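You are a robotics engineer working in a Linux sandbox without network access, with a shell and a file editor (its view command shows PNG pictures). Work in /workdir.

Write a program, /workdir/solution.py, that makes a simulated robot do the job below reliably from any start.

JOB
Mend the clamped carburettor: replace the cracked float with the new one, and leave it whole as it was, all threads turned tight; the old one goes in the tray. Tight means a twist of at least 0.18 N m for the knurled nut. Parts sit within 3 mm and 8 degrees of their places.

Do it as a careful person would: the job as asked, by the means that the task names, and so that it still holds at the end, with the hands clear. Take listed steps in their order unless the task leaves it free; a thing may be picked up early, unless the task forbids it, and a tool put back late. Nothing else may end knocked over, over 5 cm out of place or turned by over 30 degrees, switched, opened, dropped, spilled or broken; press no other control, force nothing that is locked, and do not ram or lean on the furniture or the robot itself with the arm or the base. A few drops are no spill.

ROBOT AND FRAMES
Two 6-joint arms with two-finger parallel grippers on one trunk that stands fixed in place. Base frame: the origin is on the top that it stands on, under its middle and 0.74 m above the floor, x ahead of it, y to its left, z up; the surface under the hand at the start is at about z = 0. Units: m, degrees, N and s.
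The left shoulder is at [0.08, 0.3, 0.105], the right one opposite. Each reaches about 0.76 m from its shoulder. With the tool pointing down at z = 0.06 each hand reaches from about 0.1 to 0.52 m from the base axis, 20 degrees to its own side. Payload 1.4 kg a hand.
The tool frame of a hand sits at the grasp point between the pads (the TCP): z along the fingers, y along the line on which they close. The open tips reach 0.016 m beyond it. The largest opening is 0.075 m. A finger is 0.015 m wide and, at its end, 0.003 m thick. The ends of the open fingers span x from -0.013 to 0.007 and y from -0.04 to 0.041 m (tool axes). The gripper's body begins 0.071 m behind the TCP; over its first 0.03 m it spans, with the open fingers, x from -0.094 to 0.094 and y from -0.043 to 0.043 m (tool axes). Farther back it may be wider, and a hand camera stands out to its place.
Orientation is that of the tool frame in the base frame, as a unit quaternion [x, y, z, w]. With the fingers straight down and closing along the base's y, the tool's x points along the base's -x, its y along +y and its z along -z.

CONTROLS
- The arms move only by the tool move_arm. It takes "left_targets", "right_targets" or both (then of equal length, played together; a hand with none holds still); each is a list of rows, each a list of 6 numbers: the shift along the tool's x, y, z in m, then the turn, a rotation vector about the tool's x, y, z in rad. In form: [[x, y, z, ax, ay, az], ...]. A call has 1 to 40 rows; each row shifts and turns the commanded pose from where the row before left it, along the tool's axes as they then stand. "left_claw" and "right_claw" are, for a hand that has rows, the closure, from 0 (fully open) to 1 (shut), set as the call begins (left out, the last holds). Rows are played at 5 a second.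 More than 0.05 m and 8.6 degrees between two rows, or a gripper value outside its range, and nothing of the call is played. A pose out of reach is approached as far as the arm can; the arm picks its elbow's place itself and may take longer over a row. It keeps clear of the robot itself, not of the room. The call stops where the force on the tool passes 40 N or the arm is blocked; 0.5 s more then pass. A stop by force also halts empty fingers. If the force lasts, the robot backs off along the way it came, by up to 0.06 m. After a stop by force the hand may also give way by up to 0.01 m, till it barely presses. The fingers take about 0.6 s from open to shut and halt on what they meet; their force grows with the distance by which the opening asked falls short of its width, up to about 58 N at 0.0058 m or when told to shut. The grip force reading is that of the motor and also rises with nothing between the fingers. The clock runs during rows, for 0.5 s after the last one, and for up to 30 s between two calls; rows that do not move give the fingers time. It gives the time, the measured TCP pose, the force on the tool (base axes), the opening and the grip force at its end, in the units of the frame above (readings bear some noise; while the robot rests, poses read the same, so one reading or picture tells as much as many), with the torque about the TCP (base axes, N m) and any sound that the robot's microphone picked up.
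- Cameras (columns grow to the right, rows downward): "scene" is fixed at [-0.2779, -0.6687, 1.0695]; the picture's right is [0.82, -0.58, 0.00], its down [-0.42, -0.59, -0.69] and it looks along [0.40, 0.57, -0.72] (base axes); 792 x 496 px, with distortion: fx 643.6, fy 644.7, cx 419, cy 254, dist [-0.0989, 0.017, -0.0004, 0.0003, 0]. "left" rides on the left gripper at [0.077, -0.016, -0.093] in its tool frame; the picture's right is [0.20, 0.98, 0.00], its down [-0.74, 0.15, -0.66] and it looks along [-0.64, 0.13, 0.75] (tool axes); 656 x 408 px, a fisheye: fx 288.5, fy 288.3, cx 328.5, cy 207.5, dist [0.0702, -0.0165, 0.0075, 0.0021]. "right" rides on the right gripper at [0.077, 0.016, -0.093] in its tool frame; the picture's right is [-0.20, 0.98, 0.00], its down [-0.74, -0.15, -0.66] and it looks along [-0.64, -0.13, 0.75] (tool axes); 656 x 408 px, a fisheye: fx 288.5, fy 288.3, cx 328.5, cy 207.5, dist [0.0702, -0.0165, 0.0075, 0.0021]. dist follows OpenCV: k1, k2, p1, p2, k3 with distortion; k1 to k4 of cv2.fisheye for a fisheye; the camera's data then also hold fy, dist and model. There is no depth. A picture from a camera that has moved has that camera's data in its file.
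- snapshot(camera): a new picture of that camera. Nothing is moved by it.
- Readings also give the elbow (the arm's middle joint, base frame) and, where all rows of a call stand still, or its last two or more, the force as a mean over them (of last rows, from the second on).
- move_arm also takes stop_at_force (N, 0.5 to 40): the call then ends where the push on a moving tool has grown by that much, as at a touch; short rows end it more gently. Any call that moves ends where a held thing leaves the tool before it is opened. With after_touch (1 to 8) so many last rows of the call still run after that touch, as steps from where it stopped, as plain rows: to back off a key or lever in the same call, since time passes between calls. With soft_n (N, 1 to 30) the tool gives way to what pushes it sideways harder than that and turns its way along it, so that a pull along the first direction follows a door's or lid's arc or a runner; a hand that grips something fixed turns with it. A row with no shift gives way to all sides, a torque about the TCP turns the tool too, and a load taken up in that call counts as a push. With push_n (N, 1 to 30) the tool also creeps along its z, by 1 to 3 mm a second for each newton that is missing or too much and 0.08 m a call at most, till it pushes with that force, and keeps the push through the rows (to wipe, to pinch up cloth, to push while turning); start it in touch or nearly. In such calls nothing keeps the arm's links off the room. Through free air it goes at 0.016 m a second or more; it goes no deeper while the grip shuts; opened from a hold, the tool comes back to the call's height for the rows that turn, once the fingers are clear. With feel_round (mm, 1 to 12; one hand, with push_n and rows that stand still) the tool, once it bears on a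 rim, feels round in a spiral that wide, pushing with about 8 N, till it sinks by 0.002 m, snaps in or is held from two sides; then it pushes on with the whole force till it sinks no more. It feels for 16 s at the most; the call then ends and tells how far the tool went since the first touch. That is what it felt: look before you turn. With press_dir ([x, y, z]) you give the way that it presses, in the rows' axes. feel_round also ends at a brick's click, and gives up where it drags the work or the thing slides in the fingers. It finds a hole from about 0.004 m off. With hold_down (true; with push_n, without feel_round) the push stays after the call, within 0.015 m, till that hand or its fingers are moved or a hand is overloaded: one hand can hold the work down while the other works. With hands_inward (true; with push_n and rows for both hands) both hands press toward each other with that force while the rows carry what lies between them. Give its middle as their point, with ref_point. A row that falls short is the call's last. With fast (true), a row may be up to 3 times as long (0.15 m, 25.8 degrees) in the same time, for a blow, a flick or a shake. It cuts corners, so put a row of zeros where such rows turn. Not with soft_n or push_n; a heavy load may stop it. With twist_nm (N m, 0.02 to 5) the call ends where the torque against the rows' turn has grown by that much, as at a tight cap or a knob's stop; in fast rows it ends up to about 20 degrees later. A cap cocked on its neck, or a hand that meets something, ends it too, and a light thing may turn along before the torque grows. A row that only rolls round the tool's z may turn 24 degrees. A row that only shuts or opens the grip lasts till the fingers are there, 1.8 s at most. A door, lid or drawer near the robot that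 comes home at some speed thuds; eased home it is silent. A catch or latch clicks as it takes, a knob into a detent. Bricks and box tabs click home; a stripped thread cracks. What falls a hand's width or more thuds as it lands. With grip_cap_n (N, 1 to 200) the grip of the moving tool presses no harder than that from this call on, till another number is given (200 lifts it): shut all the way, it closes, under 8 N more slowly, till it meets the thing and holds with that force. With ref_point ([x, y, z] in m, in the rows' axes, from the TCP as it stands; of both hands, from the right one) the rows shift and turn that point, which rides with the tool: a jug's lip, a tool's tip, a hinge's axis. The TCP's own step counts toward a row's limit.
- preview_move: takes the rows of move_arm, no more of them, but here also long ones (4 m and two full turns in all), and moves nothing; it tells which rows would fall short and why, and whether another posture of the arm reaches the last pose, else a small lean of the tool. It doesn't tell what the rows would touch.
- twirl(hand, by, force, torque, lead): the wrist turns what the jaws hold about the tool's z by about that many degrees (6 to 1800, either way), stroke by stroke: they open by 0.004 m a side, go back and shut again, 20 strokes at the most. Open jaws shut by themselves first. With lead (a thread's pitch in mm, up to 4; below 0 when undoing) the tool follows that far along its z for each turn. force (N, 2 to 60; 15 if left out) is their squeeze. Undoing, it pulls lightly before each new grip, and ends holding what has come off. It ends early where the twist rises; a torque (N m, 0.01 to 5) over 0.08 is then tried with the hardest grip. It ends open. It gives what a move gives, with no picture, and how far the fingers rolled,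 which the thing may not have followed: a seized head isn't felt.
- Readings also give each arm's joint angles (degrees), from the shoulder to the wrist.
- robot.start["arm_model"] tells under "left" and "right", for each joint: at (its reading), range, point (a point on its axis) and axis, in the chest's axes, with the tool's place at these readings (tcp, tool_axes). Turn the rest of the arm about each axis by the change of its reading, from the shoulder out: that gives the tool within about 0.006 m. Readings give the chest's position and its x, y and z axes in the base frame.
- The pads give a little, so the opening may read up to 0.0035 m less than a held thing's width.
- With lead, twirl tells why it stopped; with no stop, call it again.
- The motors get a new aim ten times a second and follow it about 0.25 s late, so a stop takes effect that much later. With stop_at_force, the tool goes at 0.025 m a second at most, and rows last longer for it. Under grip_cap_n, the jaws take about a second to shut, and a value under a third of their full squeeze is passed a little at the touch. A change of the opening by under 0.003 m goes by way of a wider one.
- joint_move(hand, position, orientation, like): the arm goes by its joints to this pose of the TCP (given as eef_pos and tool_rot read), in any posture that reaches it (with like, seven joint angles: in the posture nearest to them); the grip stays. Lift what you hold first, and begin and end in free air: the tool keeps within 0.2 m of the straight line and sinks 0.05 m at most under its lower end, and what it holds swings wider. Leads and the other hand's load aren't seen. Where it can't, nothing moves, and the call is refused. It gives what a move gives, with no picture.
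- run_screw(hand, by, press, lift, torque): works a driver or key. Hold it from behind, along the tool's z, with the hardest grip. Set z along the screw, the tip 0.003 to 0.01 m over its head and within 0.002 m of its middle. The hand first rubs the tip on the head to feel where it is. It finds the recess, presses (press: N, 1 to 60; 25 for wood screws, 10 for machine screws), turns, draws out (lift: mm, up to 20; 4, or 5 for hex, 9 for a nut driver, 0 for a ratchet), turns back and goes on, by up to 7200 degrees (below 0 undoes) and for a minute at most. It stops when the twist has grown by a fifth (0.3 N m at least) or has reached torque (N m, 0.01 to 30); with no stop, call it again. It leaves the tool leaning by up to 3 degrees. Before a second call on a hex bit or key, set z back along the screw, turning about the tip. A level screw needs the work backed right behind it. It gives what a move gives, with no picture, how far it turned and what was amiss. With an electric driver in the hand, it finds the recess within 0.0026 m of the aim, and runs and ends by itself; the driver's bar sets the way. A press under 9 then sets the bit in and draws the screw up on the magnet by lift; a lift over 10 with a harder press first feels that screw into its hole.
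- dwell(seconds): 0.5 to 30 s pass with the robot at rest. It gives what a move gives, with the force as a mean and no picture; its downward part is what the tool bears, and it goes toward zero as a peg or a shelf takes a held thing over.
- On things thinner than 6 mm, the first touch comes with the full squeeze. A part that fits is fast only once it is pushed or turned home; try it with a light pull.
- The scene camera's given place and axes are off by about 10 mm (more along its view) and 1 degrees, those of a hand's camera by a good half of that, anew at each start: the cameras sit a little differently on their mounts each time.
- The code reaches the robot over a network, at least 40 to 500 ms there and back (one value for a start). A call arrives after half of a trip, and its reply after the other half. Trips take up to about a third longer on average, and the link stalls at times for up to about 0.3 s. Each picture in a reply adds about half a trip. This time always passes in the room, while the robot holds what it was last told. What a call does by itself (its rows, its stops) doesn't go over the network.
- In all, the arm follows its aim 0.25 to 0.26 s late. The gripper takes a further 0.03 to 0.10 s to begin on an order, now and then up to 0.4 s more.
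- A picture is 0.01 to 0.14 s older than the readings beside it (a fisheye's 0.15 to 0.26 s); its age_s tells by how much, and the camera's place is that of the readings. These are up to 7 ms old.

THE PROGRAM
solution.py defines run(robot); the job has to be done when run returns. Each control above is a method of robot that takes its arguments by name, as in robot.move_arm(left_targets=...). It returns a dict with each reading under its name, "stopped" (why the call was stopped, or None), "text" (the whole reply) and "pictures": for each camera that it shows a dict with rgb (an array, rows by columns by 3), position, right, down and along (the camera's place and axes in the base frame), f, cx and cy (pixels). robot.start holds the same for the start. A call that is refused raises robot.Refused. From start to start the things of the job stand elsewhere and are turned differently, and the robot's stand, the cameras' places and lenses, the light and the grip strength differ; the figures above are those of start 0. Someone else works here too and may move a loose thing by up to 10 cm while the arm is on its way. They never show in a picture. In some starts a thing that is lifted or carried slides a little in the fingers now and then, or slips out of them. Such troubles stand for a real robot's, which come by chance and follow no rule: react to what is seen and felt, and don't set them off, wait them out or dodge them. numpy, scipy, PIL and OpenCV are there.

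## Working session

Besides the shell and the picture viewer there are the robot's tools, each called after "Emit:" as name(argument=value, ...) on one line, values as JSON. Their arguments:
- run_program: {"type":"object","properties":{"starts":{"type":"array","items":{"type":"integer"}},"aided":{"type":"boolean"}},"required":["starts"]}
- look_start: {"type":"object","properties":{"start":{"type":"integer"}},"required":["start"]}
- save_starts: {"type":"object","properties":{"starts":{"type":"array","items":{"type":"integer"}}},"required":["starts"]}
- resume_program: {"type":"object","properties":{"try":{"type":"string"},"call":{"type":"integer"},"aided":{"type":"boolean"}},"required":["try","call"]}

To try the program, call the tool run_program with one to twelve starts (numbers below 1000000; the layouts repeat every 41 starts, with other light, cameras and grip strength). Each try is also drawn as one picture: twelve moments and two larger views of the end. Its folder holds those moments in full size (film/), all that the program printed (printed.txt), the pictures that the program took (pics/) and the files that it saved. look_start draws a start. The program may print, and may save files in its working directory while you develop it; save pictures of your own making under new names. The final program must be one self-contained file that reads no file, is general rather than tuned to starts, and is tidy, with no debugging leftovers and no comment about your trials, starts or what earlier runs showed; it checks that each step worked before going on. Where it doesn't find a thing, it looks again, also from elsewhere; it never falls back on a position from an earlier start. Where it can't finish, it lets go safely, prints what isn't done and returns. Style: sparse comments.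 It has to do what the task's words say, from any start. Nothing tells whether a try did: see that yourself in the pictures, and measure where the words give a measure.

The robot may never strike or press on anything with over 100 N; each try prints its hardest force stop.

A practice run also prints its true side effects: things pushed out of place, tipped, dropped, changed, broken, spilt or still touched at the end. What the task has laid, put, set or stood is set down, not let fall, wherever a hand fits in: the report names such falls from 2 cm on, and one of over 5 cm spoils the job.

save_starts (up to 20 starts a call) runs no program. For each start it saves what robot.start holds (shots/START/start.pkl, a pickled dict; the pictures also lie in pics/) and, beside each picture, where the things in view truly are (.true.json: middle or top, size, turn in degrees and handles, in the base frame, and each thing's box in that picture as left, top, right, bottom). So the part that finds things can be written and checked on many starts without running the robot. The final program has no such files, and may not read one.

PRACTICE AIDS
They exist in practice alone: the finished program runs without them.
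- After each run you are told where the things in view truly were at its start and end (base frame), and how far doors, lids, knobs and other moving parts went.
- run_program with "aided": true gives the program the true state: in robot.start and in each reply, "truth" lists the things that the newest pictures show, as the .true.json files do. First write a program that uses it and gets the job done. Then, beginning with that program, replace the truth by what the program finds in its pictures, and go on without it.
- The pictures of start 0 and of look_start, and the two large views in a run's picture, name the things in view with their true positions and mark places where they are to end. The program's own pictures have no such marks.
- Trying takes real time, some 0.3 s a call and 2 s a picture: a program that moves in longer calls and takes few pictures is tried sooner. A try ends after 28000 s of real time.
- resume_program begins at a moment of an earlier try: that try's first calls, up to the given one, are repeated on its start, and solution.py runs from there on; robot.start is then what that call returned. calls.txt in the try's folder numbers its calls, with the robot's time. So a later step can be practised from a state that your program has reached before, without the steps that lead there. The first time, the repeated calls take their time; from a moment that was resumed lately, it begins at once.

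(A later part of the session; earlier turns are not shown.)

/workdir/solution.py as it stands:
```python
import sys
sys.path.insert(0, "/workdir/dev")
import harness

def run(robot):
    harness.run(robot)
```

```bash
cd /workdir; ls; ls dev src; wc -l src/*.py; cat dev/build.sh dev/final.sh
```

```text
dev
pics
runs
shots
solution.py
src
start0
summ.py
dev:
__pycache__
a1.py
an2.py
an3.py
build.sh
built.py
core.py
dev1.py
dims.py
e2.py
e3.py
ed.py
fallback1.py
final.sh
fing.pkl
fing2.pkl
fingers.py
fingers2.py
harness.py
kin0.py
m1.py
mkset.py
mont.py
shapes0.py
src_v18
src_v22
src_v25
st.py
state.pkl
state2.pkl
sum.sh
t1.py
t10.py
t11.py
t12.py
t13.py
t14.py
t15.py
t16.py
t17.py
t18.py
t19.py
t2.py
t20.py
t21.py
t22.py
t23.py
t24.py
t25.py
t26.py
t27.py
t28.py
t29.py
t3.py
t30.py
t31.py
t32.py
t33.py
t34.py
t35.py
t4.py
t5.py
t6.py
t7.py
t8.py
t9.py
vis0.py
x1.py
x2.py
x3.py
x4.py

src:
a_geometry.py
b_view.py
c_models.py
d_search.py
e_arm.py
f_bench.py
g_job.py
h_job.py
  139 src/a_geometry.py
  186 src/b_view.py
   39 src/c_models.py
  249 src/d_search.py
  215 src/e_arm.py
  401 src/f_bench.py
  241 src/g_job.py
  238 src/h_job.py
 1708 total
#!/bin/bash
# build.sh 'args of harness.run' : development solution.py
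cd /workdir; cat src/[a-z]_*.py > dev/built.py
printf 'import sys\nsys.path.insert(0, "/workdir/dev")\nimport harness\n%s\ndef run(robot):\n    harness.run(robot%s)\n' "$2" "$1" > solution.py
python -c "import ast;ast.parse(open('dev/built.py').read())"
#!/bin/bash
# clean self-contained solution.py
cd /workdir; cat src/[a-z]_*.py | grep -v -E '^\s*dbg(_view|_follow|_held)?\(' > solution.py
python -c "import ast;ast.parse(open('solution.py').read())"; grep -n dbg solution.py; python -m pyflakes solution.py 2>&1 | head -20; wc solution.py
```

```bash
cd /workdir; cat src/a_geometry.py src/b_view.py
```

```text
"""Replace the float of the clamped carburettor.

Each hand camera is calibrated against its own fingers, and the arm's joint offsets against
the carburettor. Parts are located by fitting their outlines to the pictures.
"""
from contextlib import suppress

import cv2
import numpy as np
from scipy.optimize import least_squares
from scipy.spatial.transform import Rotation

MM = 0.001
DEG = np.pi / 180
UP = np.array([0.0, 0.0, 1.0])


class Setback(Exception):
    """A step went wrong, and may be tried again."""


class Blocked(Setback):
    """An arm did not get where it was sent."""


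class GiveUp(Exception):
    """The job cannot be carried on."""


# ---------------------------------------------------------------- geometry

def pose(R=None, p=(0, 0, 0)):
    T = np.eye(4)
    if R is not None:
        T[:3, :3] = R
    T[:3, 3] = p
    return T


def inv(T):
    return pose(T[:3, :3].T, -T[:3, :3].T @ T[:3, 3])


def rot(v):
    return cv2.Rodrigues(np.array(v, float))[0]


def rotvec(R):
    return Rotation.from_matrix(R).as_rotvec()


def apply(T, P):
    return np.asarray(P) @ T[:3, :3].T + T[:3, 3]


def nudge(T, x):
    return T @ pose(rot(x[3:]), x[:3])


def difference(A, B):
    D = inv(A) @ B
    return np.r_[D[:3, 3], rotvec(D[:3, :3])]


def shifted(T, d):
    return pose(T[:3, :3], T[:3, 3] + d)


def farther(T, factor):
    return pose(T[:3, :3], T[:3, 3] * factor)


def rolled(T, turn):
    return T @ pose(rot(UP * turn))


def upright(xy, z=0.0, yaw=0.0):
    return pose(rot(UP * yaw), [xy[0], xy[1], z])


def down(xy, z, yaw, tilt=0.0):
    """Tool pose with the fingers down and the camera looking along yaw; a tilt swings the fingers that way."""
    return upright(xy, z, yaw) @ pose(rot([0, np.pi - tilt, 0]))


def backed(T, distance):
    return T @ pose(None, -UP * distance)


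def pointing(yaw, lean=np.pi / 2):
    return np.array([np.cos(yaw) * np.sin(lean), np.sin(yaw) * np.sin(lean), np.cos(lean)])


def leaning(axis, yaw):
    """How far an axis leans from upright towards a heading."""
    return np.arctan2(axis @ pointing(yaw), axis[2])


def heading(T):
    return np.arctan2(-T[0, 1], T[1, 1])


def angle(a, b):
    return float(np.arccos(np.clip(np.dot(a, b), -1, 1)))


def wrap(a):
    return (a + np.pi) % (2 * np.pi) - np.pi


def unit(v):
    return v / (np.linalg.norm(v, axis=-1, keepdims=True) + 1e-12)


def dist(a, b):
    return float(np.hypot(a[0] - b[0], a[1] - b[1]))


def line(A, B, step, turn=7 * DEG):
    v, d = rotvec(A[:3, :3].T @ B[:3, :3]), B[:3, 3] - A[:3, 3]
    n = int(max(1, np.ceil(np.linalg.norm(d) / step), np.ceil(np.linalg.norm(v) / turn)))
    return [pose(A[:3, :3] @ rot(v * k / n), A[:3, 3] + d * k / n) for k in range(1, n + 1)]


def join(poses, step):
    """Steps through some poses, without those that would stand still."""
    return [T for A, B in zip(poses, poses[1:]) if np.abs(A - B).max() > 1e-6 for T in line(A, B, step)]


def lathe(*profile):
    """Points of a solid of revolution, from (radius, height) pairs in mm."""
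    a = np.linspace(0, 2 * np.pi, 72, endpoint=False)
    return np.vstack([np.c_[r * np.cos(a), r * np.sin(a), np.full(len(a), z)] for r, z in profile]) * MM


def box(length, width, bottom, top):
    return np.array([(x * length / 2, y * width / 2, z)
                     for x in (-1, 1) for y in (-1, 1) for z in (bottom, top)]) * MM


# ---------------------------------------------------------------- pictures

def sample(image, uv):
    uv = np.asarray(uv, np.float32)
    return cv2.remap(image, uv[..., 0], uv[..., 1], cv2.INTER_LINEAR, borderMode=cv2.BORDER_REPLICATE)


class View:
    """A picture with its lens, its place (T) and a few colour channels."""

    def __init__(self, picture):
        rgb = np.asarray(picture['rgb'])[..., :3].astype(np.float32)
        self.size = np.array(rgb.shape[1::-1])
        self.f = np.array([picture['f'], picture.get('fy', picture['f'])])
        self.centre = np.array([picture['cx'], picture['cy']])
        self.k = np.array(picture.get('dist', np.zeros(5)), float)
        self.fisheye = picture.get('model') == 'fisheye'
        axes = np.array([picture['right'], picture['down'], picture['along']]).T
        self.T = pose(Rotation.from_matrix(axes).as_matrix(), picture['position'])
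        self.rgb = rgb
        r, g, b = np.moveaxis(rgb, 2, 0)
        total = r + g + b + 30
        self.channels = {'colour': rgb * 0.6, 'yellow': (r + g) / 2 - b, 'red': r - g, 'light': total / 3,
                         'gold': 300 * (g - b) / total, 'scarlet': 300 * (r + b - 2 * g) / total,
                         'pale': 60 * np.log(b + 25), 'dark': -60 * np.log(np.maximum(1.3 * r - 0.3 * b, 0) + 25)}
        self.hidden = np.zeros(rgb.shape[:2], np.uint8)

    def project(self, P):
        P, k = np.asarray(P, float), self.k
        if self.fisheye:
            r = np.hypot(P[..., 0], P[..., 1]) + 1e-12
            t = np.minimum(np.arctan2(r, P[..., 2]), 1.6)
            u = t * t
            xy = P[..., :2] * (t * (1 + u * (k[0] + u * (k[1] + u * (k[2] + u * k[3])))) / r)[..., None]
        else:
            depth = np.maximum(P[..., 2], 1e-3)
            x, y = P[..., 0] / depth, P[..., 1] / depth
            u = np.minimum(x * x + y * y, 2.0)
            g = 1 + u * (k[0] + u * (k[1] + u * k[4]))
            xy = np.stack([x * g + 2 * k[2] * x * y + k[3] * (u + 2 * x * x),
                           y * g + k[2] * (u + 2 * y * y) + 2 * k[3] * x * y], -1)
        return np.clip(xy * self.f + self.centre, -4000, 4000)

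    def pixels(self, T, P):
        return self.project(apply(T, P))

    def rays(self, uv):
        uv = np.asarray(uv, float).reshape(-1, 1, 2)
        K = np.array([[self.f[0], 0, self.centre[0]], [0, self.f[1], self.centre[1]], [0, 0, 1]])
        undistort = cv2.fisheye.undistortPoints if self.fisheye else cv2.undistortPoints
        xy = undistort(uv, K, self.k).reshape(-1, 2)
        return unit(np.c_[xy, np.ones(len(xy))])

    def shows(self, uv, mask=None):
        mask = self.hidden if mask is None else mask
        ij = np.round(uv).astype(int)
        inside = ((ij > 3) & (ij < self.size - 4)).all(-1)
        if self.fisheye:
            inside &= np.linalg.norm((uv - self.centre) / self.f, axis=-1) < 1.15
        ij = np.clip(ij, 0, self.size - 1)
        return inside & (mask[ij[..., 1], ij[..., 0]] == 0)

    def corners(self, T, solid):
        C = apply(T, solid)
        flat = C[:, :2] / np.maximum(C[:, 2:], 5 * MM)
        return solid[cv2.convexHull((flat * 1000).astype(np.float32), returnPoints=False)[:, 0]]

    def trace(self, T, corners, step=2.5, closed=True):
        """Evenly spaced points along a polyline, with their normals in the picture."""
        if closed:
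            corners = np.vstack([corners, corners[:1]])
        s = np.r_[0, np.cumsum(np.linalg.norm(np.diff(self.pixels(T, corners), axis=0), axis=1))]
        u = np.arange(min(step, s[-1]) / 2, s[-1] + 1e-9, step)
        before, P, after = (np.stack([np.interp(u + o, s, c) for c in corners.T], 1) for o in (-1, 0, 1))
        t = unit(self.pixels(T, after) - self.pixels(T, before))
        return P, np.c_[t[:, 1], -t[:, 0]]

    def outline(self, T, solid, step=2.5):
        return self.trace(T, self.corners(T, solid), step)

    def cover(self, mask, T, solid, grow=2):
        polygon = [np.round(self.pixels(T, self.outline(T, solid, 4)[0])).astype(np.int32)]
        cv2.fillPoly(mask, polygon, 1)
        if grow:
            cv2.polylines(mask, polygon, True, 1, 2 * grow)
        return mask

    def edges(self, channel, uv, normal, reach):
        """Offset and strength of the best edge along each normal; one-valued channels must fall outward."""
        d = np.arange(-reach - 2, reach + 2.01, 0.5)
        across = normal[:, ::-1] * [1, -1]
        along = uv[:, None] + normal[:, None] * d[:, None]
        profile = sum(sample(self.channels[channel], along + across[:, None] * o) for o in (-1, 0, 1)) / 3
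        g, d = profile[:, :-3] - profile[:, 3:], (d[:-3] + d[3:]) / 2
        g = np.linalg.norm(g, axis=2) if g.ndim == 3 else np.maximum(g, 0)
        peak = (g[:, 1:-1] >= g[:, :-2]) & (g[:, 1:-1] > g[:, 2:])
        score = np.sqrt(g[:, 1:-1]) * peak * np.exp(-0.5 * (d[1:-1] / (0.9 * reach)) ** 2)
        rows, i = np.arange(len(uv)), score.argmax(1) + 1
        left, mid, right = g[rows, i - 1], g[rows, i], g[rows, i + 1]
        offset = d[i] + 0.25 * (left - right) / np.minimum(left - 2 * mid + right, -1e-6)
        found = score.max(1) > 0
        return np.where(found, offset, 0), np.where(found, mid, 0)

    def contrast(self, channel, inside, outside):
        key = channel + ' blurred'
        if key not in self.channels:
            self.channels[key] = cv2.GaussianBlur(self.channels[channel], (0, 0), 1.0)
        g = sample(self.channels[key], inside) - sample(self.channels[key], outside)
        return np.linalg.norm(g, axis=2) if g.ndim == 3 else g

    def agreement(self, uv, normal):
        """How well the picture's edges, of whatever contrast, run across these normals; from -1 to 1."""
        if 'slant' not in self.channels:
            smooth = cv2.GaussianBlur(self.rgb, (0, 0), 0.8)
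            g = cv2.Sobel(smooth, -1, 1, 0) + 1j * cv2.Sobel(smooth, -1, 0, 1)
            slant = (g * g).sum(2) / ((np.abs(g) ** 2).sum(2) + 40 ** 2)
            self.channels['slant'] = cv2.GaussianBlur(np.dstack([slant.real, slant.imag]).astype(np.float32), (0, 0), 1.2)
        x, y = normal.T
        return (sample(self.channels['slant'], uv) * np.c_[x * x - y * y, 2 * x * y]).sum(-1)

    def roughness(self, uv):
        return np.max([self.contrast('colour', uv[None] - d, uv[None] + d) for d in np.eye(2) * 2], 0)


class Fit:
    """Pose (T, in the camera's frame) at which a model's edges lie on those of a picture."""

    def __init__(self, view, model, guess, spread, search=0, reaches=(6, 4, 3, 2, 2)):
        self.view, self.model, self.T = view, model, guess
        self.support, self.shares, self.count, self.contrast = 0.0, [], 0, 0.0
        prior = 1 / np.asarray(spread) ** 2
        if search:
            self.slide(search)
        for reach in reaches:
            edges = self.visible()
            if sum(len(e[0]) for e in edges) < 12:
                return
            self.refine(edges, guess, prior, reach)

    def visible(self):
        edges = []
        for P, normal, channel, mask in self.model(self.view, self.T):
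            keep = self.view.shows(self.view.pixels(self.T, P), mask)
            edges.append((P[keep], normal[keep], channel))
        return edges

    def slide(self, radius):
        steps = np.arange(-radius, radius + 0.1, 1.5)
        shifts = np.stack(np.meshgrid(steps, steps), -1).reshape(-1, 1, 2)
        edges = [(self.view.pixels(self.T, P), n, c) for P, n, c in self.visible() if len(P)]
        if not edges:
            return
        score = sum(np.clip(self.view.contrast(c, uv + shifts - 1.5 * n, uv + shifts + 1.5 * n), 0, 20).sum(1)
                    for uv, n, c in edges)
        score *= 1 - 0.15 * (shifts[:, 0] ** 2).sum(1) / radius ** 2
        uv = np.vstack([e[0] for e in edges])
        self.contrast = score.max() / max(len(uv), 25)
        before, after = self.view.rays([uv.mean(0), uv.mean(0) + shifts[score.argmax(), 0]])
        self.T = pose(rot(np.cross(before, after))) @ self.T

    def refine(self, edges, guess, prior, reach):
        view = self.view
        found = [view.edges(c, view.pixels(self.T, P), n, reach) for P, n, c in edges if len(P)]
        offset, strength = (np.concatenate(a) for a in zip(*found))
        P, normal = np.vstack([e[0] for e in edges]), np.vstack([e[1] for e in edges])
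        target = view.pixels(self.T, P) + normal * offset[:, None]

        def miss(T):
            return ((view.pixels(T, P) - target) * normal).sum(1)

        for _ in range(3):
            r = miss(self.T)
            J = np.array([miss(nudge(self.T, e * 1e-5)) - r for e in np.eye(6)]) / 1e-5
            weight = np.clip(strength / 12, 0, 1) / (1 + (r / (0.25 * reach)) ** 2)
            pull = J * weight @ r + prior * difference(guess, self.T)
            self.T = nudge(self.T, -np.linalg.solve(J * weight @ J.T + np.diag(prior), pull))
        hit = (np.abs(miss(self.T)) < 0.8) & (strength > 4)
        groups = np.split(hit, np.cumsum([len(e[0]) for e in edges])[:-1])
        self.shares = [g.mean() if len(g) else 0.0 for g in groups]
        self.support, self.count = hit.mean(), len(hit)


def best(fits):
    return max(fits, key=lambda fit: fit.support)
```

```bash
cd /workdir; cat src/c_models.py
```

```text
# ---------------------------------------------------------------- shapes

# A finger's silhouette in mm: along the tool's x, outward from the pad, along the tool's z.
FINGER_BACK = np.array([(6.8, 1.8, 14), (6.7, 2.7, 10), (6.9, 4.3, 0), (7, 5.3, -6), (7.2, 6.2, -12),
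                        (7.6, 10.8, -24), (8, 16.3, -38), (7.1, 22.8, -52)]) * MM
FINGER_PAD = np.array([(-49.5, 0.6, -42), (-41.8, 0.8, -29), (-31.7, 0.3, -17), (-23.6, -0.1, -7),
                       (-17.5, -0.4, 1), (-11.3, -0.4, 8), (-7.3, -0.3, 13)]) * MM
FINGER_TIP = np.array([(5.8, 0.4, 16), (5.8, 2, 16)]) * MM
FINGER_ROOT = np.array([(8, 26, -70), (8, 0, -70), (-75, 0, -70), (-75, 20, -70)]) * MM
RAIL = np.array([(0.8, -25, -69.4), (0.8, -7, -69.4)]) * MM
TIP = 0.016
TIP_CORNERS = np.array([(-7, 0, 15), (7, 0, 16)]) * MM
OPEN = 0.075


def finger(points, side, width):
    return points * [1, side, 1] + [0, side * width / 2, 0]


def gripper_model(width, far):
    """Edges of both fingers; far is the side (+1 or -1 along y) of the one farther from the camera."""
    def model(view, T):
        lines = [(finger(FINGER_BACK, s, width), s, 3) for s in (-1, 1)]
        lines += [(finger(FINGER_TIP, s, width), s, 0.6) for s in (-1, 1)]
        lines += [(finger(FINGER_PAD, s, width), s, 3) for s in (-1, 1) if s == far or width > 0.06]
        if width > 0.07:
            lines.append((finger(RAIL, far, 0), far, 5))
        return [(*view.trace(T, P[::s], step, closed=False), 'dark', None) for P, s, step in lines]
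    return model


def cover_fingers(view, T, width):
    solid = np.vstack([FINGER_BACK, FINGER_BACK * [1, 0, 1], FINGER_PAD, FINGER_TIP, FINGER_ROOT])
    for side in (-1, 1):
        for piece in (solid[:, 2] > -0.013, solid[:, 2] < -0.005):
            view.cover(view.hidden, T, finger(solid[piece], side, width))
    view.cover(view.hidden, T, box(16, 130, -100, -63))
```

```bash
cd /workdir; cat src/d_search.py
```

```text
# ---------------------------------------------------------------- searching

def frame(length, width, height, margin):
    """Pairs of points just inside and just outside a level rectangle (mm)."""
    t = np.linspace(-0.8, 0.8, 6)
    sides = [(np.c_[t, np.full(6, s)], (0, s)) for s in (-1, 1)] + [(np.c_[np.full(6, s), t], (s, 0)) for s in (-1, 1)]
    return [np.vstack([np.c_[p * [length / 2, width / 2] + np.multiply(n, way * margin), np.full(6, height)]
                       for p, n in sides]) * MM for way in (-1, 1)]


def ring(radius, near, far, margin):
    """Such pairs round a drum that is seen from +x, with the heights of its near and far outline."""
    a = np.linspace(0, 2 * np.pi, 14, endpoint=False)
    z = far + (near - far) * np.clip(0.5 + 2 * np.cos(a), 0, 1)
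    return [np.c_[r * np.cos(a), r * np.sin(a), z] * MM for r in (radius - margin, radius + margin)]


def grid(centre, half, step):
    x, y = (c + np.arange(-h, h + 1e-9, step) for c, h in zip(centre, np.broadcast_to(half, 2)))
    return np.stack(np.meshgrid(x, y), -1).reshape(-1, 2)


def likeness(view, pattern, xy, yaw, floor):
    """How well a pattern of contrasts shows at each of many places on a floor, from -1 to 1."""
    if yaw is None:
        yaw = np.arctan2(*(view.T[:2, 3] - xy).T[::-1])
    turn = np.exp(1j * np.broadcast_to(yaw, len(xy)))[:, None]
    score = 0
    for channel, full, weight, pair in pattern:
        pixels = []
        for P in pair:
            flat = (P[:, 0] + 1j * P[:, 1]) * turn + (xy[:, :1] + 1j * xy[:, 1:])
            z = np.broadcast_to(P[:, 2] + floor, flat.shape)
            pixels.append(view.pixels(inv(view.T), np.dstack([flat.real, flat.imag, z])))
        seen = view.shows(pixels[0]) & view.shows(pixels[1])
        score += weight * (np.clip(view.contrast(channel, *pixels) / full, -1, 1) * seen).mean(1)
    return score


def sweep(view, pattern, places, yaws=(None,), count=3, floor=0.0):
    """The best few (score, pose) of a pattern among the places."""
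    chunks = np.array_split(places, 1 + len(places) // 4000)
    score = np.array([np.concatenate([likeness(view, pattern, xy, yaw, floor) for xy in chunks]) for yaw in yaws])
    top, which, found = score.max(0), score.argmax(0), []
    for _ in range(count):
        i = top.argmax()
        found.append((top[i], upright(places[i], floor, yaws[which[i]] or 0)))
        top[np.linalg.norm(places - places[i], axis=1) < 0.025] = -1
    return found


def distinct(found, least, apart):
    """Of some (score, place), those with more than some score that have no better one close by."""
    kept = []
    for score, place in sorted(found, key=lambda f: -f[0]):
        if score > least and all(dist(place, other) > apart for _, other in kept):
            kept.append((score, place))
    return kept


def likeliest(found, least):
    """The places of the best two among some (score, pose)."""
    return [xy for _, xy in distinct([(score, T[:2, 3]) for score, T in found], least, 0.05)[:2]]


def on_leaflet(pair, x, y):
    return [apply(pose(rot([60 * DEG, 0, 0]), UP * 8 * MM), P + [x * MM, y * MM, 0]) for P in pair]


LEAFLET = np.array([(x, y, z) for x in (-210, 210) for y, z in ((-3, 0), (145, 265), (190, 0))]) * MM
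LEAFLET_PATTERN = [('pale', 25, 0.5, on_leaflet(frame(420, 290, 0, 9), 0, 145)),
                   ('gold', 60, 0.25, on_leaflet(frame(122, 98, 0, 8), 135, 59)),
                   ('pale', 60, 0.25, on_leaflet(frame(122, 98, 0, 8), 135, 59)[::-1])]
PLATE_PATTERN = [('gold', 30, 1, frame(120, 100, 5, 9))]
TRAY_PATTERN = [('scarlet', 40, 1, frame(110, 90, 12, 12))]
BENCH = (0.24, 0.0), (0.22, 0.46)
TRAY = np.vstack([box(110, 80, 0, 24), box(100, 90, 0, 24), box(107, 87, 0, 24)])
TRAY_FLOOR = 0.004
GASKET = 0.066
STUD_TOP = 0.106
BODY = np.vstack([lathe((29, 58), (29, 68)), box(44, 80, 20, 52)])


def tray_model(view, T):
    return [(*view.outline(T, TRAY), 'red', None)]


# Ways in which the top of a fallen part may point.
SIDEWAYS = [pointing(yaw) for yaw in np.arange(0, 360, 30) * DEG]
ANY_WAY = [UP, -UP] + [pointing(yaw, lean * DEG) for lean in (16, 34, 90, 146, 164) for yaw in np.arange(0, 360, 45) * DEG]
LOOSE = [8 * MM] * 3 + [8 * DEG] * 2 + [1e-4]


class Part:
    """A round loose part; its frame stands at the middle of its underside."""

    def __init__(self, name, profile, holes, rims, pattern, finish, seat, play):
        self.name, self.pattern, self.finish = name, pattern, finish
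        self.solid = lathe(*profile)
        self.radius, self.height = self.solid[:, [0, 2]].max(0)
        self.opening = min(2 * self.radius + 0.028, OPEN)
        self.holes = [lathe(hole) for hole in holes]
        self.rims = [(lathe((r, z)), least, most) for r, z, least, most in rims]
        self.blind = len(holes) == 1
        self.reversible = not self.blind and holes[0][0] == holes[1][0]
        self.seat, self.play = seat * MM, play * MM
        self.place, self.lift = None, 0.0
        self.fallen, self.axis, self.duds = False, None, []

    def lose(self, near):
        self.place, self.fallen, self.axis = np.array(near[:2]), True, None

    def centre(self, T):
        return apply(T, UP * self.height / 2)

    def posed(self, centre, axis):
        R = rot(UP * np.arctan2(axis[1], axis[0])) @ rot([0, angle(axis, UP), 0])
        return pose(R, centre - axis * self.height / 2)

    def silhouette(self, view, T):
        return [(*view.outline(T, self.solid, 2), 'colour', None)]

    def model(self, view, T):
        facing = unit(inv(T)[:3, 3] - UP * self.height / 2)[2]
        holes = [hole for hole in self.holes if facing * np.sign(hole[0, 2] - self.height / 2) > 0.3]
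        return self.silhouette(view, T) + [(*view.outline(T, hole, 1.5), 'colour', None) for hole in holes]

    def features(self, view, T):
        """The model with the rims of the part's ends, which stand out more from the bench than its sides do."""
        facing = unit(inv(T)[:3, 3] - UP * self.height / 2)[2]
        return self.model(view, T) + [(*view.outline(T, rim, 1.5), 'colour', None)
                                      for rim, least, most in self.rims if least <= facing <= most]

    def merit(self, fit):
        """How well a fit's edges show, less what speaks against it in the colour and grain within the outline."""
        view, (*tints, grain) = fit.view, self.finish
        inside = cv2.erode(view.cover(np.zeros_like(view.hidden), fit.T, self.solid, 0), np.ones((5, 5), np.uint8))
        uv = np.argwhere(inside)[:, ::-1]
        uv = uv[view.shows(uv)]
        edges = [(view.pixels(fit.T, P)[None], normal) for P, normal, _ in fit.visible() if len(P)]
        if len(uv) < 20 or fit.count < 25 or not edges:
            return 0.0
        shown = (fit.support + np.mean([view.agreement(*edge).mean() for edge in edges])) / 2
        tint = np.abs(np.subtract([np.median(sample(view.channels[c], uv[None])) for c in ('gold', 'scarlet')], tints))
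        rough = np.percentile(view.roughness(uv), 40) - grain
        hidden = 0.7 - fit.count / sum(len(edge[0]) for edge in fit.model(view, fit.T))
        return shown - np.maximum(tint - [7, 20], 0).sum() / 60 - max(rough, 0) / 30 - max(hidden, 0) / 2

    def candidates(self, view, places):
        """Likely (score, centre) of the part standing at some places."""
        return [(score, self.centre(T)) for score, T in sweep(view, self.pattern, places, count=4) if score > 0.4]

    def strays(self, view, places, stride):
        """Likely (score, centre) of the fallen part, from how its edges and colour show round some places."""
        tints = cv2.blur(np.dstack([view.channels['gold'], view.channels['scarlet']]), (5, 5))
        window = np.pad(grid((0, 0), stride / 2, stride / 16), ((0, 0), (0, 1)))[:, None]
        world, found = inv(view.T), []
        for xy in places:
            for axis in [UP, -UP] + SIDEWAYS:
                centre = np.r_[xy, self.height / 2 if axis[2] ** 2 > 0.5 else self.radius]
                T = world @ self.posed(centre, axis)
                P, normal = (np.vstack(a)[::2] for a in list(zip(*self.features(view, T)))[:2])
                middles = view.pixels(world, centre + window)
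                spokes = view.pixels(T, P) - view.pixels(world, centre)
                seen = view.shows(middles + spokes)
                score = (view.agreement(middles + spokes, normal) * seen).sum(1) / np.maximum(seen.sum(1), 0.8 * len(P))
                tint = np.abs(np.median(sample(tints, middles + spokes[::4] * 0.67), 1) - self.finish[:2])
                score -= np.maximum(tint - [10, 20], 0).sum(1) / 100
                found.append((score.max(), centre + window[score.argmax(), 0]))
        return distinct(found, 0.25, 0.025)[:4]

    def fit(self, view, centre, axis, *options):
        standing, lying = [0.02, 0.02, 0.006, 0.7 * DEG, 0.7 * DEG], [0.006, 0.02, 0.02, 10 * DEG, 1.5 * DEG]
        spread = (standing if abs(axis[2]) > 0.5 else lying) + [1e-4]
        return Fit(view, self.features, inv(view.T) @ self.posed(centre, axis), spread, *options)

    def fits(self, view, centre):
        """Fits of the part round a likely centre: upright, or also upside down and on its side once it has fallen."""
        ray = centre - view.T[:3, 3]
        ray /= ray[2]
        standing, lying = (centre + ray * (z - centre[2]) for z in (self.height / 2, self.radius))
        starts = [(standing, UP)]
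        if self.fallen:
            sides = sorted(SIDEWAYS, key=lambda axis: -self.fit(view, lying, axis, 9, ()).contrast)
            starts += [(standing, -UP)] + [(lying, axis) for axis in sides[:4]]
        for start, axis in starts:
            yield best(self.fit(view, start + ray * z * MM, axis, 7 if self.fallen else 4) for z in (0, 6, -6, 12, -12))

    def loose_fits(self, view, centres):
        """Fits of the part leaning any way, round some likely centres."""
        rough = [Fit(view, self.features, inv(view.T) @ self.posed(centre, axis), LOOSE, 12, (4,))
                 for centre in centres for axis in ANY_WAY]
        for start in sorted(rough, key=lambda fit: -fit.support)[:8]:
            yield best(Fit(view, self.features, farther(start.T, factor), LOOSE, 3) for factor in (0.94, 1, 1.06))

    def top(self, view, T):
        """Which way the top of a fitted part points; only its dark hole tells the ends of a blind nut apart."""
        axis, centre = T[:3, 2], self.centre(T)
        facing = axis @ unit(view.T[:3, 3] - centre)
        if self.blind and abs(facing) > 0.3:
            face = inv(view.T) @ self.posed(centre, axis * np.sign(facing)) @ pose(None, UP * self.height)
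            core, rim = (sample(view.channels['light'], view.pixels(face, [lathe((r, z)) for z in (-1.5, 0, 1.5)]))
                         for r in (2.8, 6.5))
            darkness = np.percentile(core / (rim + 1), 75, axis=1).min()
            dbg('hole', darkness, abs(facing))
            return axis * np.sign(facing) * (-1 if darkness < 0.8 else 1)
        if self.blind or self.reversible:
            return axis * np.sign(axis @ (UP if self.axis is None or abs(axis[2]) > 0.5 else self.axis) or 1)
        return axis


def make_parts():
    knob = (10.1, 0), (12.55, 2.5), (12.55, 14.5), (12.3, 14.9)
    bell = (25.9, 0), (25.9, 1), (25, 29), (23.5, 32.5), (20, 34)
    drum = (17.5, 0), (19.3, 0.7), (20, 2.5), (20.5, 11), (20, 19.5), (19.3, 21.3), (17.5, 22)
    bore = (7, 0.7), (7, 21.3)
    nut = Part('nut', knob, [(4.75, 0)], [(12.55, 1.8, -1, -0.3), (12.5, 14.9, 0.3, 1)],
               [('gold', 30, 1, ring(12.5, 1, 14, 3))], finish=(60, -35, 40), seat=100, play=0.03)
    cup = Part('cup', bell, [(23.8, 0), (5.2, 34)], [(26.1, 0, -1, -0.3), (5.2, 32.5, -1, -0.8), (23.8, 32.5, 0.3, 1)],
               [('pale', 30, 0.6, ring(24, 30, 33, 5)), ('pale', 40, 0.4, ring(6, 34, 34, 4)[::-1])],
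               finish=(5, -2, 20), seat=66, play=0.1)
    old = Part('cracked float', drum, bore, [],
               [('dark', 12, 0.4, ring(20, 1, 20, 4)), ('light', 25, 0.6, ring(8, 22, 22, 5)[::-1])],
               finish=(26, -6, 8), seat=66, play=0.4)
    new = Part('new float', drum, bore, [], [('gold', 30, 1, ring(20, 1, 20, 4))], finish=(61, -32, 35), seat=66, play=0.4)
    return nut, cup, old, new


def carburettor_model(mounted):
    """Edges of the carburettor with these parts on it (float, cup, nut), from the top down."""
    stud = (4.7, 104.7), (3.4, 106)
    raised = [part.solid + UP * (part.seat + part.lift) for part in mounted]
    gasket = lathe((26.3, 66)), 'red'
    layers = [lambda: [(lathe((5.6, 66), (5.6, 94), *stud), 'yellow'), gasket],
              lambda: [(lathe((5.6, 88), (5.6, 94), *stud), 'colour'), (raised[0], None), gasket],
              lambda: [(lathe((4.7, 100), *stud), 'yellow'), (raised[1], 'colour')],
              lambda: [(raised[2], 'yellow'), (raised[1], 'colour')]][len(mounted)]()
    layers += [(BODY, None), (box(120, 100, 0, 8), 'yellow')]

    def model(view, T):
        mask, edges = view.hidden.copy(), []
        for solid, channel in layers:
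            if channel:
                edges.append((*view.outline(T, solid, 2), channel, mask.copy()))
            view.cover(mask, T, solid)
        return edges
    return model
```

```bash
cd /workdir; cat src/e_arm.py
```

```text
# ---------------------------------------------------------------- arms

JOINTS = [0, 1, 3, 4, 5, 6]
FRICTION = np.radians([0.65, 1.05, 1.15, 1.5, 1.3, 1.5])


class Chain:
    """Kinematics of one arm, from the robot's own model."""

    def __init__(self, start, side):
        model = start['arm_model'][side]
        chest = pose(np.array(start['chest axes']).T, start['chest position'])
        self.zero = np.radians(model['at'])[JOINTS]
        self.low, self.high = np.radians(np.add(model['range'], [2.5, -2.5]))[JOINTS].T
        self.points = apply(chest, model['point'])[JOINTS]
        self.axes = unit(np.array(model['axis'])[JOINTS] @ chest[:3, :3].T)
        self.tool = chest @ pose(Rotation.from_matrix(np.array(model['tool_axes']).T).as_matrix(), model['tcp'])
        self.base = self.points[0, :2]

    def links(self, q):
        T = [np.eye(4)]
        for axis, point, angle in zip(self.axes, self.points, q - self.zero):
            R = rot(axis * angle)
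            T.append(T[-1] @ pose(R, point - R @ point))
        return np.array(T)

    def forward(self, q):
        return self.links(q)[-1] @ self.tool

    def solve(self, T, q, offsets=0.0, limited=True):
        """Joint readings for a tool pose; at a joint's limit the tool leans rather than miss the point."""
        weight = np.array([1, 1, 1, 0.01, 0.01, 0.01])
        low, high = (self.low, self.high) if limited else (-np.inf, np.inf)
        for _ in range(25):
            L = self.links(q + offsets)
            F = L[-1] @ self.tool
            axes = np.einsum('kij,kj->ki', L[:6, :3, :3], self.axes)
            points = np.einsum('kij,kj->ki', L[:6, :3, :3], self.points) + L[:6, :3, 3]
            J = np.c_[np.cross(axes, F[:3, 3] - points), axes] * weight
            error = np.r_[T[:3, 3] - F[:3, 3], rotvec(T[:3, :3] @ F[:3, :3].T)] * weight
            step = np.linalg.solve(J @ J.T + 1e-9 * np.eye(6), J @ error)
            J[((q >= high) & (step > 0)) | ((q <= low) & (step < 0))] = 0
            step = np.linalg.solve(J @ J.T + 1e-9 * np.eye(6), J @ error)
            size = np.abs(step).max()
            q = np.clip(q + step * min(1, 0.4 / (size + 1e-12)), low, high)
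            if size < 2e-4:
                break
        return q

    def bearing(self, xy):
        return np.arctan2(xy[1] - self.base[1], xy[0] - self.base[0])

    def posture(self, T, offsets=0.0):
        """Like solve, but from scratch."""
        q, bearing = self.zero.copy(), self.bearing(T[:3, 3])
        swing = bearing - self.bearing(self.tool[:3, 3])
        q[0] += swing * self.axes[0, 2]
        q[5] += wrap(heading(T) - heading(self.tool) - swing) * self.axes[5, 2]
        return self.solve(T, np.clip(q, self.low, self.high), offsets)


class Arm:
    """One arm with its camera. Poses are true ones: the joint readings plus their offsets."""

    def __init__(self, robot, side):
        self.robot, self.side = robot, side
        self.chain = Chain(robot.start, side)
        self.offsets = np.zeros(6)
        self.friction = np.array([FRICTION, FRICTION])
        self.load = self.grip = self.dropped = self.sighting = None
        self.snags = []
        self.astray = self.closed = self.short = False
        self.note(robot.start)
        self.command = self.reported
        self.camera = self.find_camera(View(robot.start['pictures'][side]))

    def note(self, reply):
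        side = self.side
        self.reported = pose(Rotation.from_quat(reply[side + '_tool_rot']).as_matrix(), reply[side + '_eef_pos'])
        self.q = self.chain.solve(self.reported, np.radians(reply[side + '_joint angles'])[JOINTS], limited=False)
        self.width = reply[side + '_width']
        self.force, self.torque = np.array(reply[side + '_ft_force']), np.array(reply[side + '_wrist_torque'])

    @property
    def tool(self):
        return self.chain.forward(self.q + self.offsets)

    @property
    def carried(self):
        return self.tool @ self.grip

    @property
    def pitch(self):
        """How far the load leans away from the camera when the fingers point straight down."""
        return np.arctan2(-self.grip[0, 2], -self.grip[2, 2])

    def hold(self, part, where):
        """Note a load that lay at a true pose as the fingers closed; they centre it and set it square to the pads."""
        seen = inv(self.tool) @ where
        axis = unit(seen[:3, 2] * [1, 0, 1])
        R = rot([0, np.arctan2(axis[0], axis[2]), 0])
        self.load, self.grip = part, pose(R, part.centre(seen) * [1, 0, 1] - axis * part.height / 2)
        part.place, part.duds = None, []

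    def find_camera(self, view):
        """The camera's place on the hand, from where it sees the open fingers."""
        nominal = inv(view.T) @ self.reported
        model = gripper_model(OPEN, 1 if self.side == 'left' else -1)
        P, normal = (np.vstack(a) for a in list(zip(*model(view, nominal)))[:2])
        shifts = (np.indices((15, 15, 15)).reshape(3, -1, 1).T.swapaxes(0, 1) - 7) * 2 * MM
        uv = view.pixels(nominal, P + shifts)
        score = np.clip(view.contrast('dark', uv - 3 * normal, uv + 3 * normal), -10, 15).mean(1)
        guess = nominal @ pose(None, shifts[score.argmax(), 0])
        fit = Fit(view, model, guess, [6 * MM] * 3 + [0.7 * DEG] * 3, reaches=(8, 8, 6, 4, 3, 2, 2))
        dbg('camera', self.side, fit.support, difference(nominal, fit.T) * 1000)
        return inv(fit.T)

    def offsets_for(self, carb):
        """Joint offsets with which the last sighting of the carburettor fits this pose of it."""
        q, tool = self.sighting
        return self.chain.solve(carb @ tool, q, limited=False) - q

    def register(self, T):
        """Note that the camera sees the carburettor at this pose."""
        self.sighting = self.q, inv(self.camera @ T)

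    def look(self):
        view = View(self.robot.snapshot(camera=self.side)['pictures'][self.side])
        view.T = self.tool @ self.camera
        cover_fingers(view, inv(self.camera), self.width)
        dbg_view(self, view)
        return view

    def lean(self, T):
        """How far the tool would fall short of a pose, as an angle."""
        F = self.chain.forward(self.chain.posture(T, self.offsets) + self.offsets)
        return angle(F[:3, 2], T[:3, 2]) + np.linalg.norm(F[:3, 3] - T[:3, 3]) / 0.1

    def play(self, path, opening=None, **options):
        """Command reported poses as they are. False if the robot ended the move early."""
        rows, whole, stopped = [], True, ''
        for T in path:
            only_rolls = np.abs(difference(self.command, T)[:5]).max() < 1e-9
            for step in line(self.command, T, 0.045, (20.1 if only_rolls else 8.4) * DEG):
                rows.append(difference(self.command, step).round(8).tolist())
                self.command = step
        if opening is not None:
            options[self.side + '_claw'] = float(np.clip(1 - opening / OPEN, 0, 1))
            self.closed = opening == 0
        while rows and whole:
            reply = self.robot.move_arm(**{self.side + '_targets': rows[:40]}, **options)
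            self.note(reply)
            rows, stopped = rows[40:], reply['stopped'] or ''
            self.short = any('reach' in key for key in reply)
            whole = not stopped and not self.short
        if not whole:
            self.command, self.astray = self.reported, True
        if self.load and (self.width < 2 * self.load.radius - 6 * MM or 'left the tool' in stopped):
            self.dropped, self.load = self.load, None
            self.dropped.lose(self.tool[:3, 3])
            raise Setback(f'the {self.dropped.name} slipped from the fingers')
        return whole

    def roll(self, turn, **options):
        """Turn about the tool's own axis; clockwise from above counts positive."""
        return self.play([rolled(self.command, turn * share) for share in (0.5, 1, 1, 1)], **options)

    def follow(self, poses, free=True, **options):
        """Pass through true poses, with each joint's command led by its friction."""
        Q = [self.q]
        for T in poses or [self.tool]:
            Q.append(self.chain.solve(T, Q[-1], self.offsets))
        steps = np.diff(Q, axis=0)
        led = Q[1:] + np.where(steps > 0, *self.friction) * np.tanh(steps / (0.08 * DEG))
        whole = self.play([self.chain.forward(q) for q in (*led, led[-1], Q[-1])], **options)
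        dbg_follow(self, Q, led, free and whole)
        if self.short or free and not whole:
            self.snags += poses[-1:]
        if free and not whole:
            raise Blocked('the arm was held up')
        if free and np.abs(self.q - Q[-1]).max() > 2.8 * DEG:
            self.astray = True
        elif free:
            for j in np.flatnonzero((np.abs(steps[-1]) > 0.1 * DEG) & (np.abs(steps[-3:].sum(0)) > 0.6 * DEG)):
                way = int(steps[-1, j] < 0)
                lag = np.clip((led[-1, j] - self.q[j]) * np.sign(steps[-1, j]), 0.3 * DEG, 2.2 * DEG)
                self.friction[way, j] += 0.25 * (lag - self.friction[way, j])
        return whole

    def glide(self, T, step=6 * MM, **options):
        return self.follow(line(self.tool, T, step), **options)

    def relax(self, **options):
        """Stop pressing on whatever the tool touches."""
        self.play([self.reported], **options)

    def resume(self):
        """Tie the commanded pose to a known one again where it is in doubt; only in free air."""
        if self.astray:
            T = self.reported
            self.note(self.robot.joint_move(hand=self.side, position=T[:3, 3].tolist(),
                                            orientation=Rotation.from_matrix(T[:3, :3]).as_quat().tolist()))
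            self.command, self.astray = T, False

    def shut(self, part, squeeze):
        """Close the fingers, and tell whether they met something of the part's width."""
        self.play([self.command], opening=0, grip_cap_n=squeeze)
        dbg('shut', part.name, self.width)
        return -4 * MM < self.width - 2 * part.radius < 2.5 * MM

    def release(self):
        self.load = None
        self.play([self.command], opening=max(self.width, 0.025) + 16 * MM)
```

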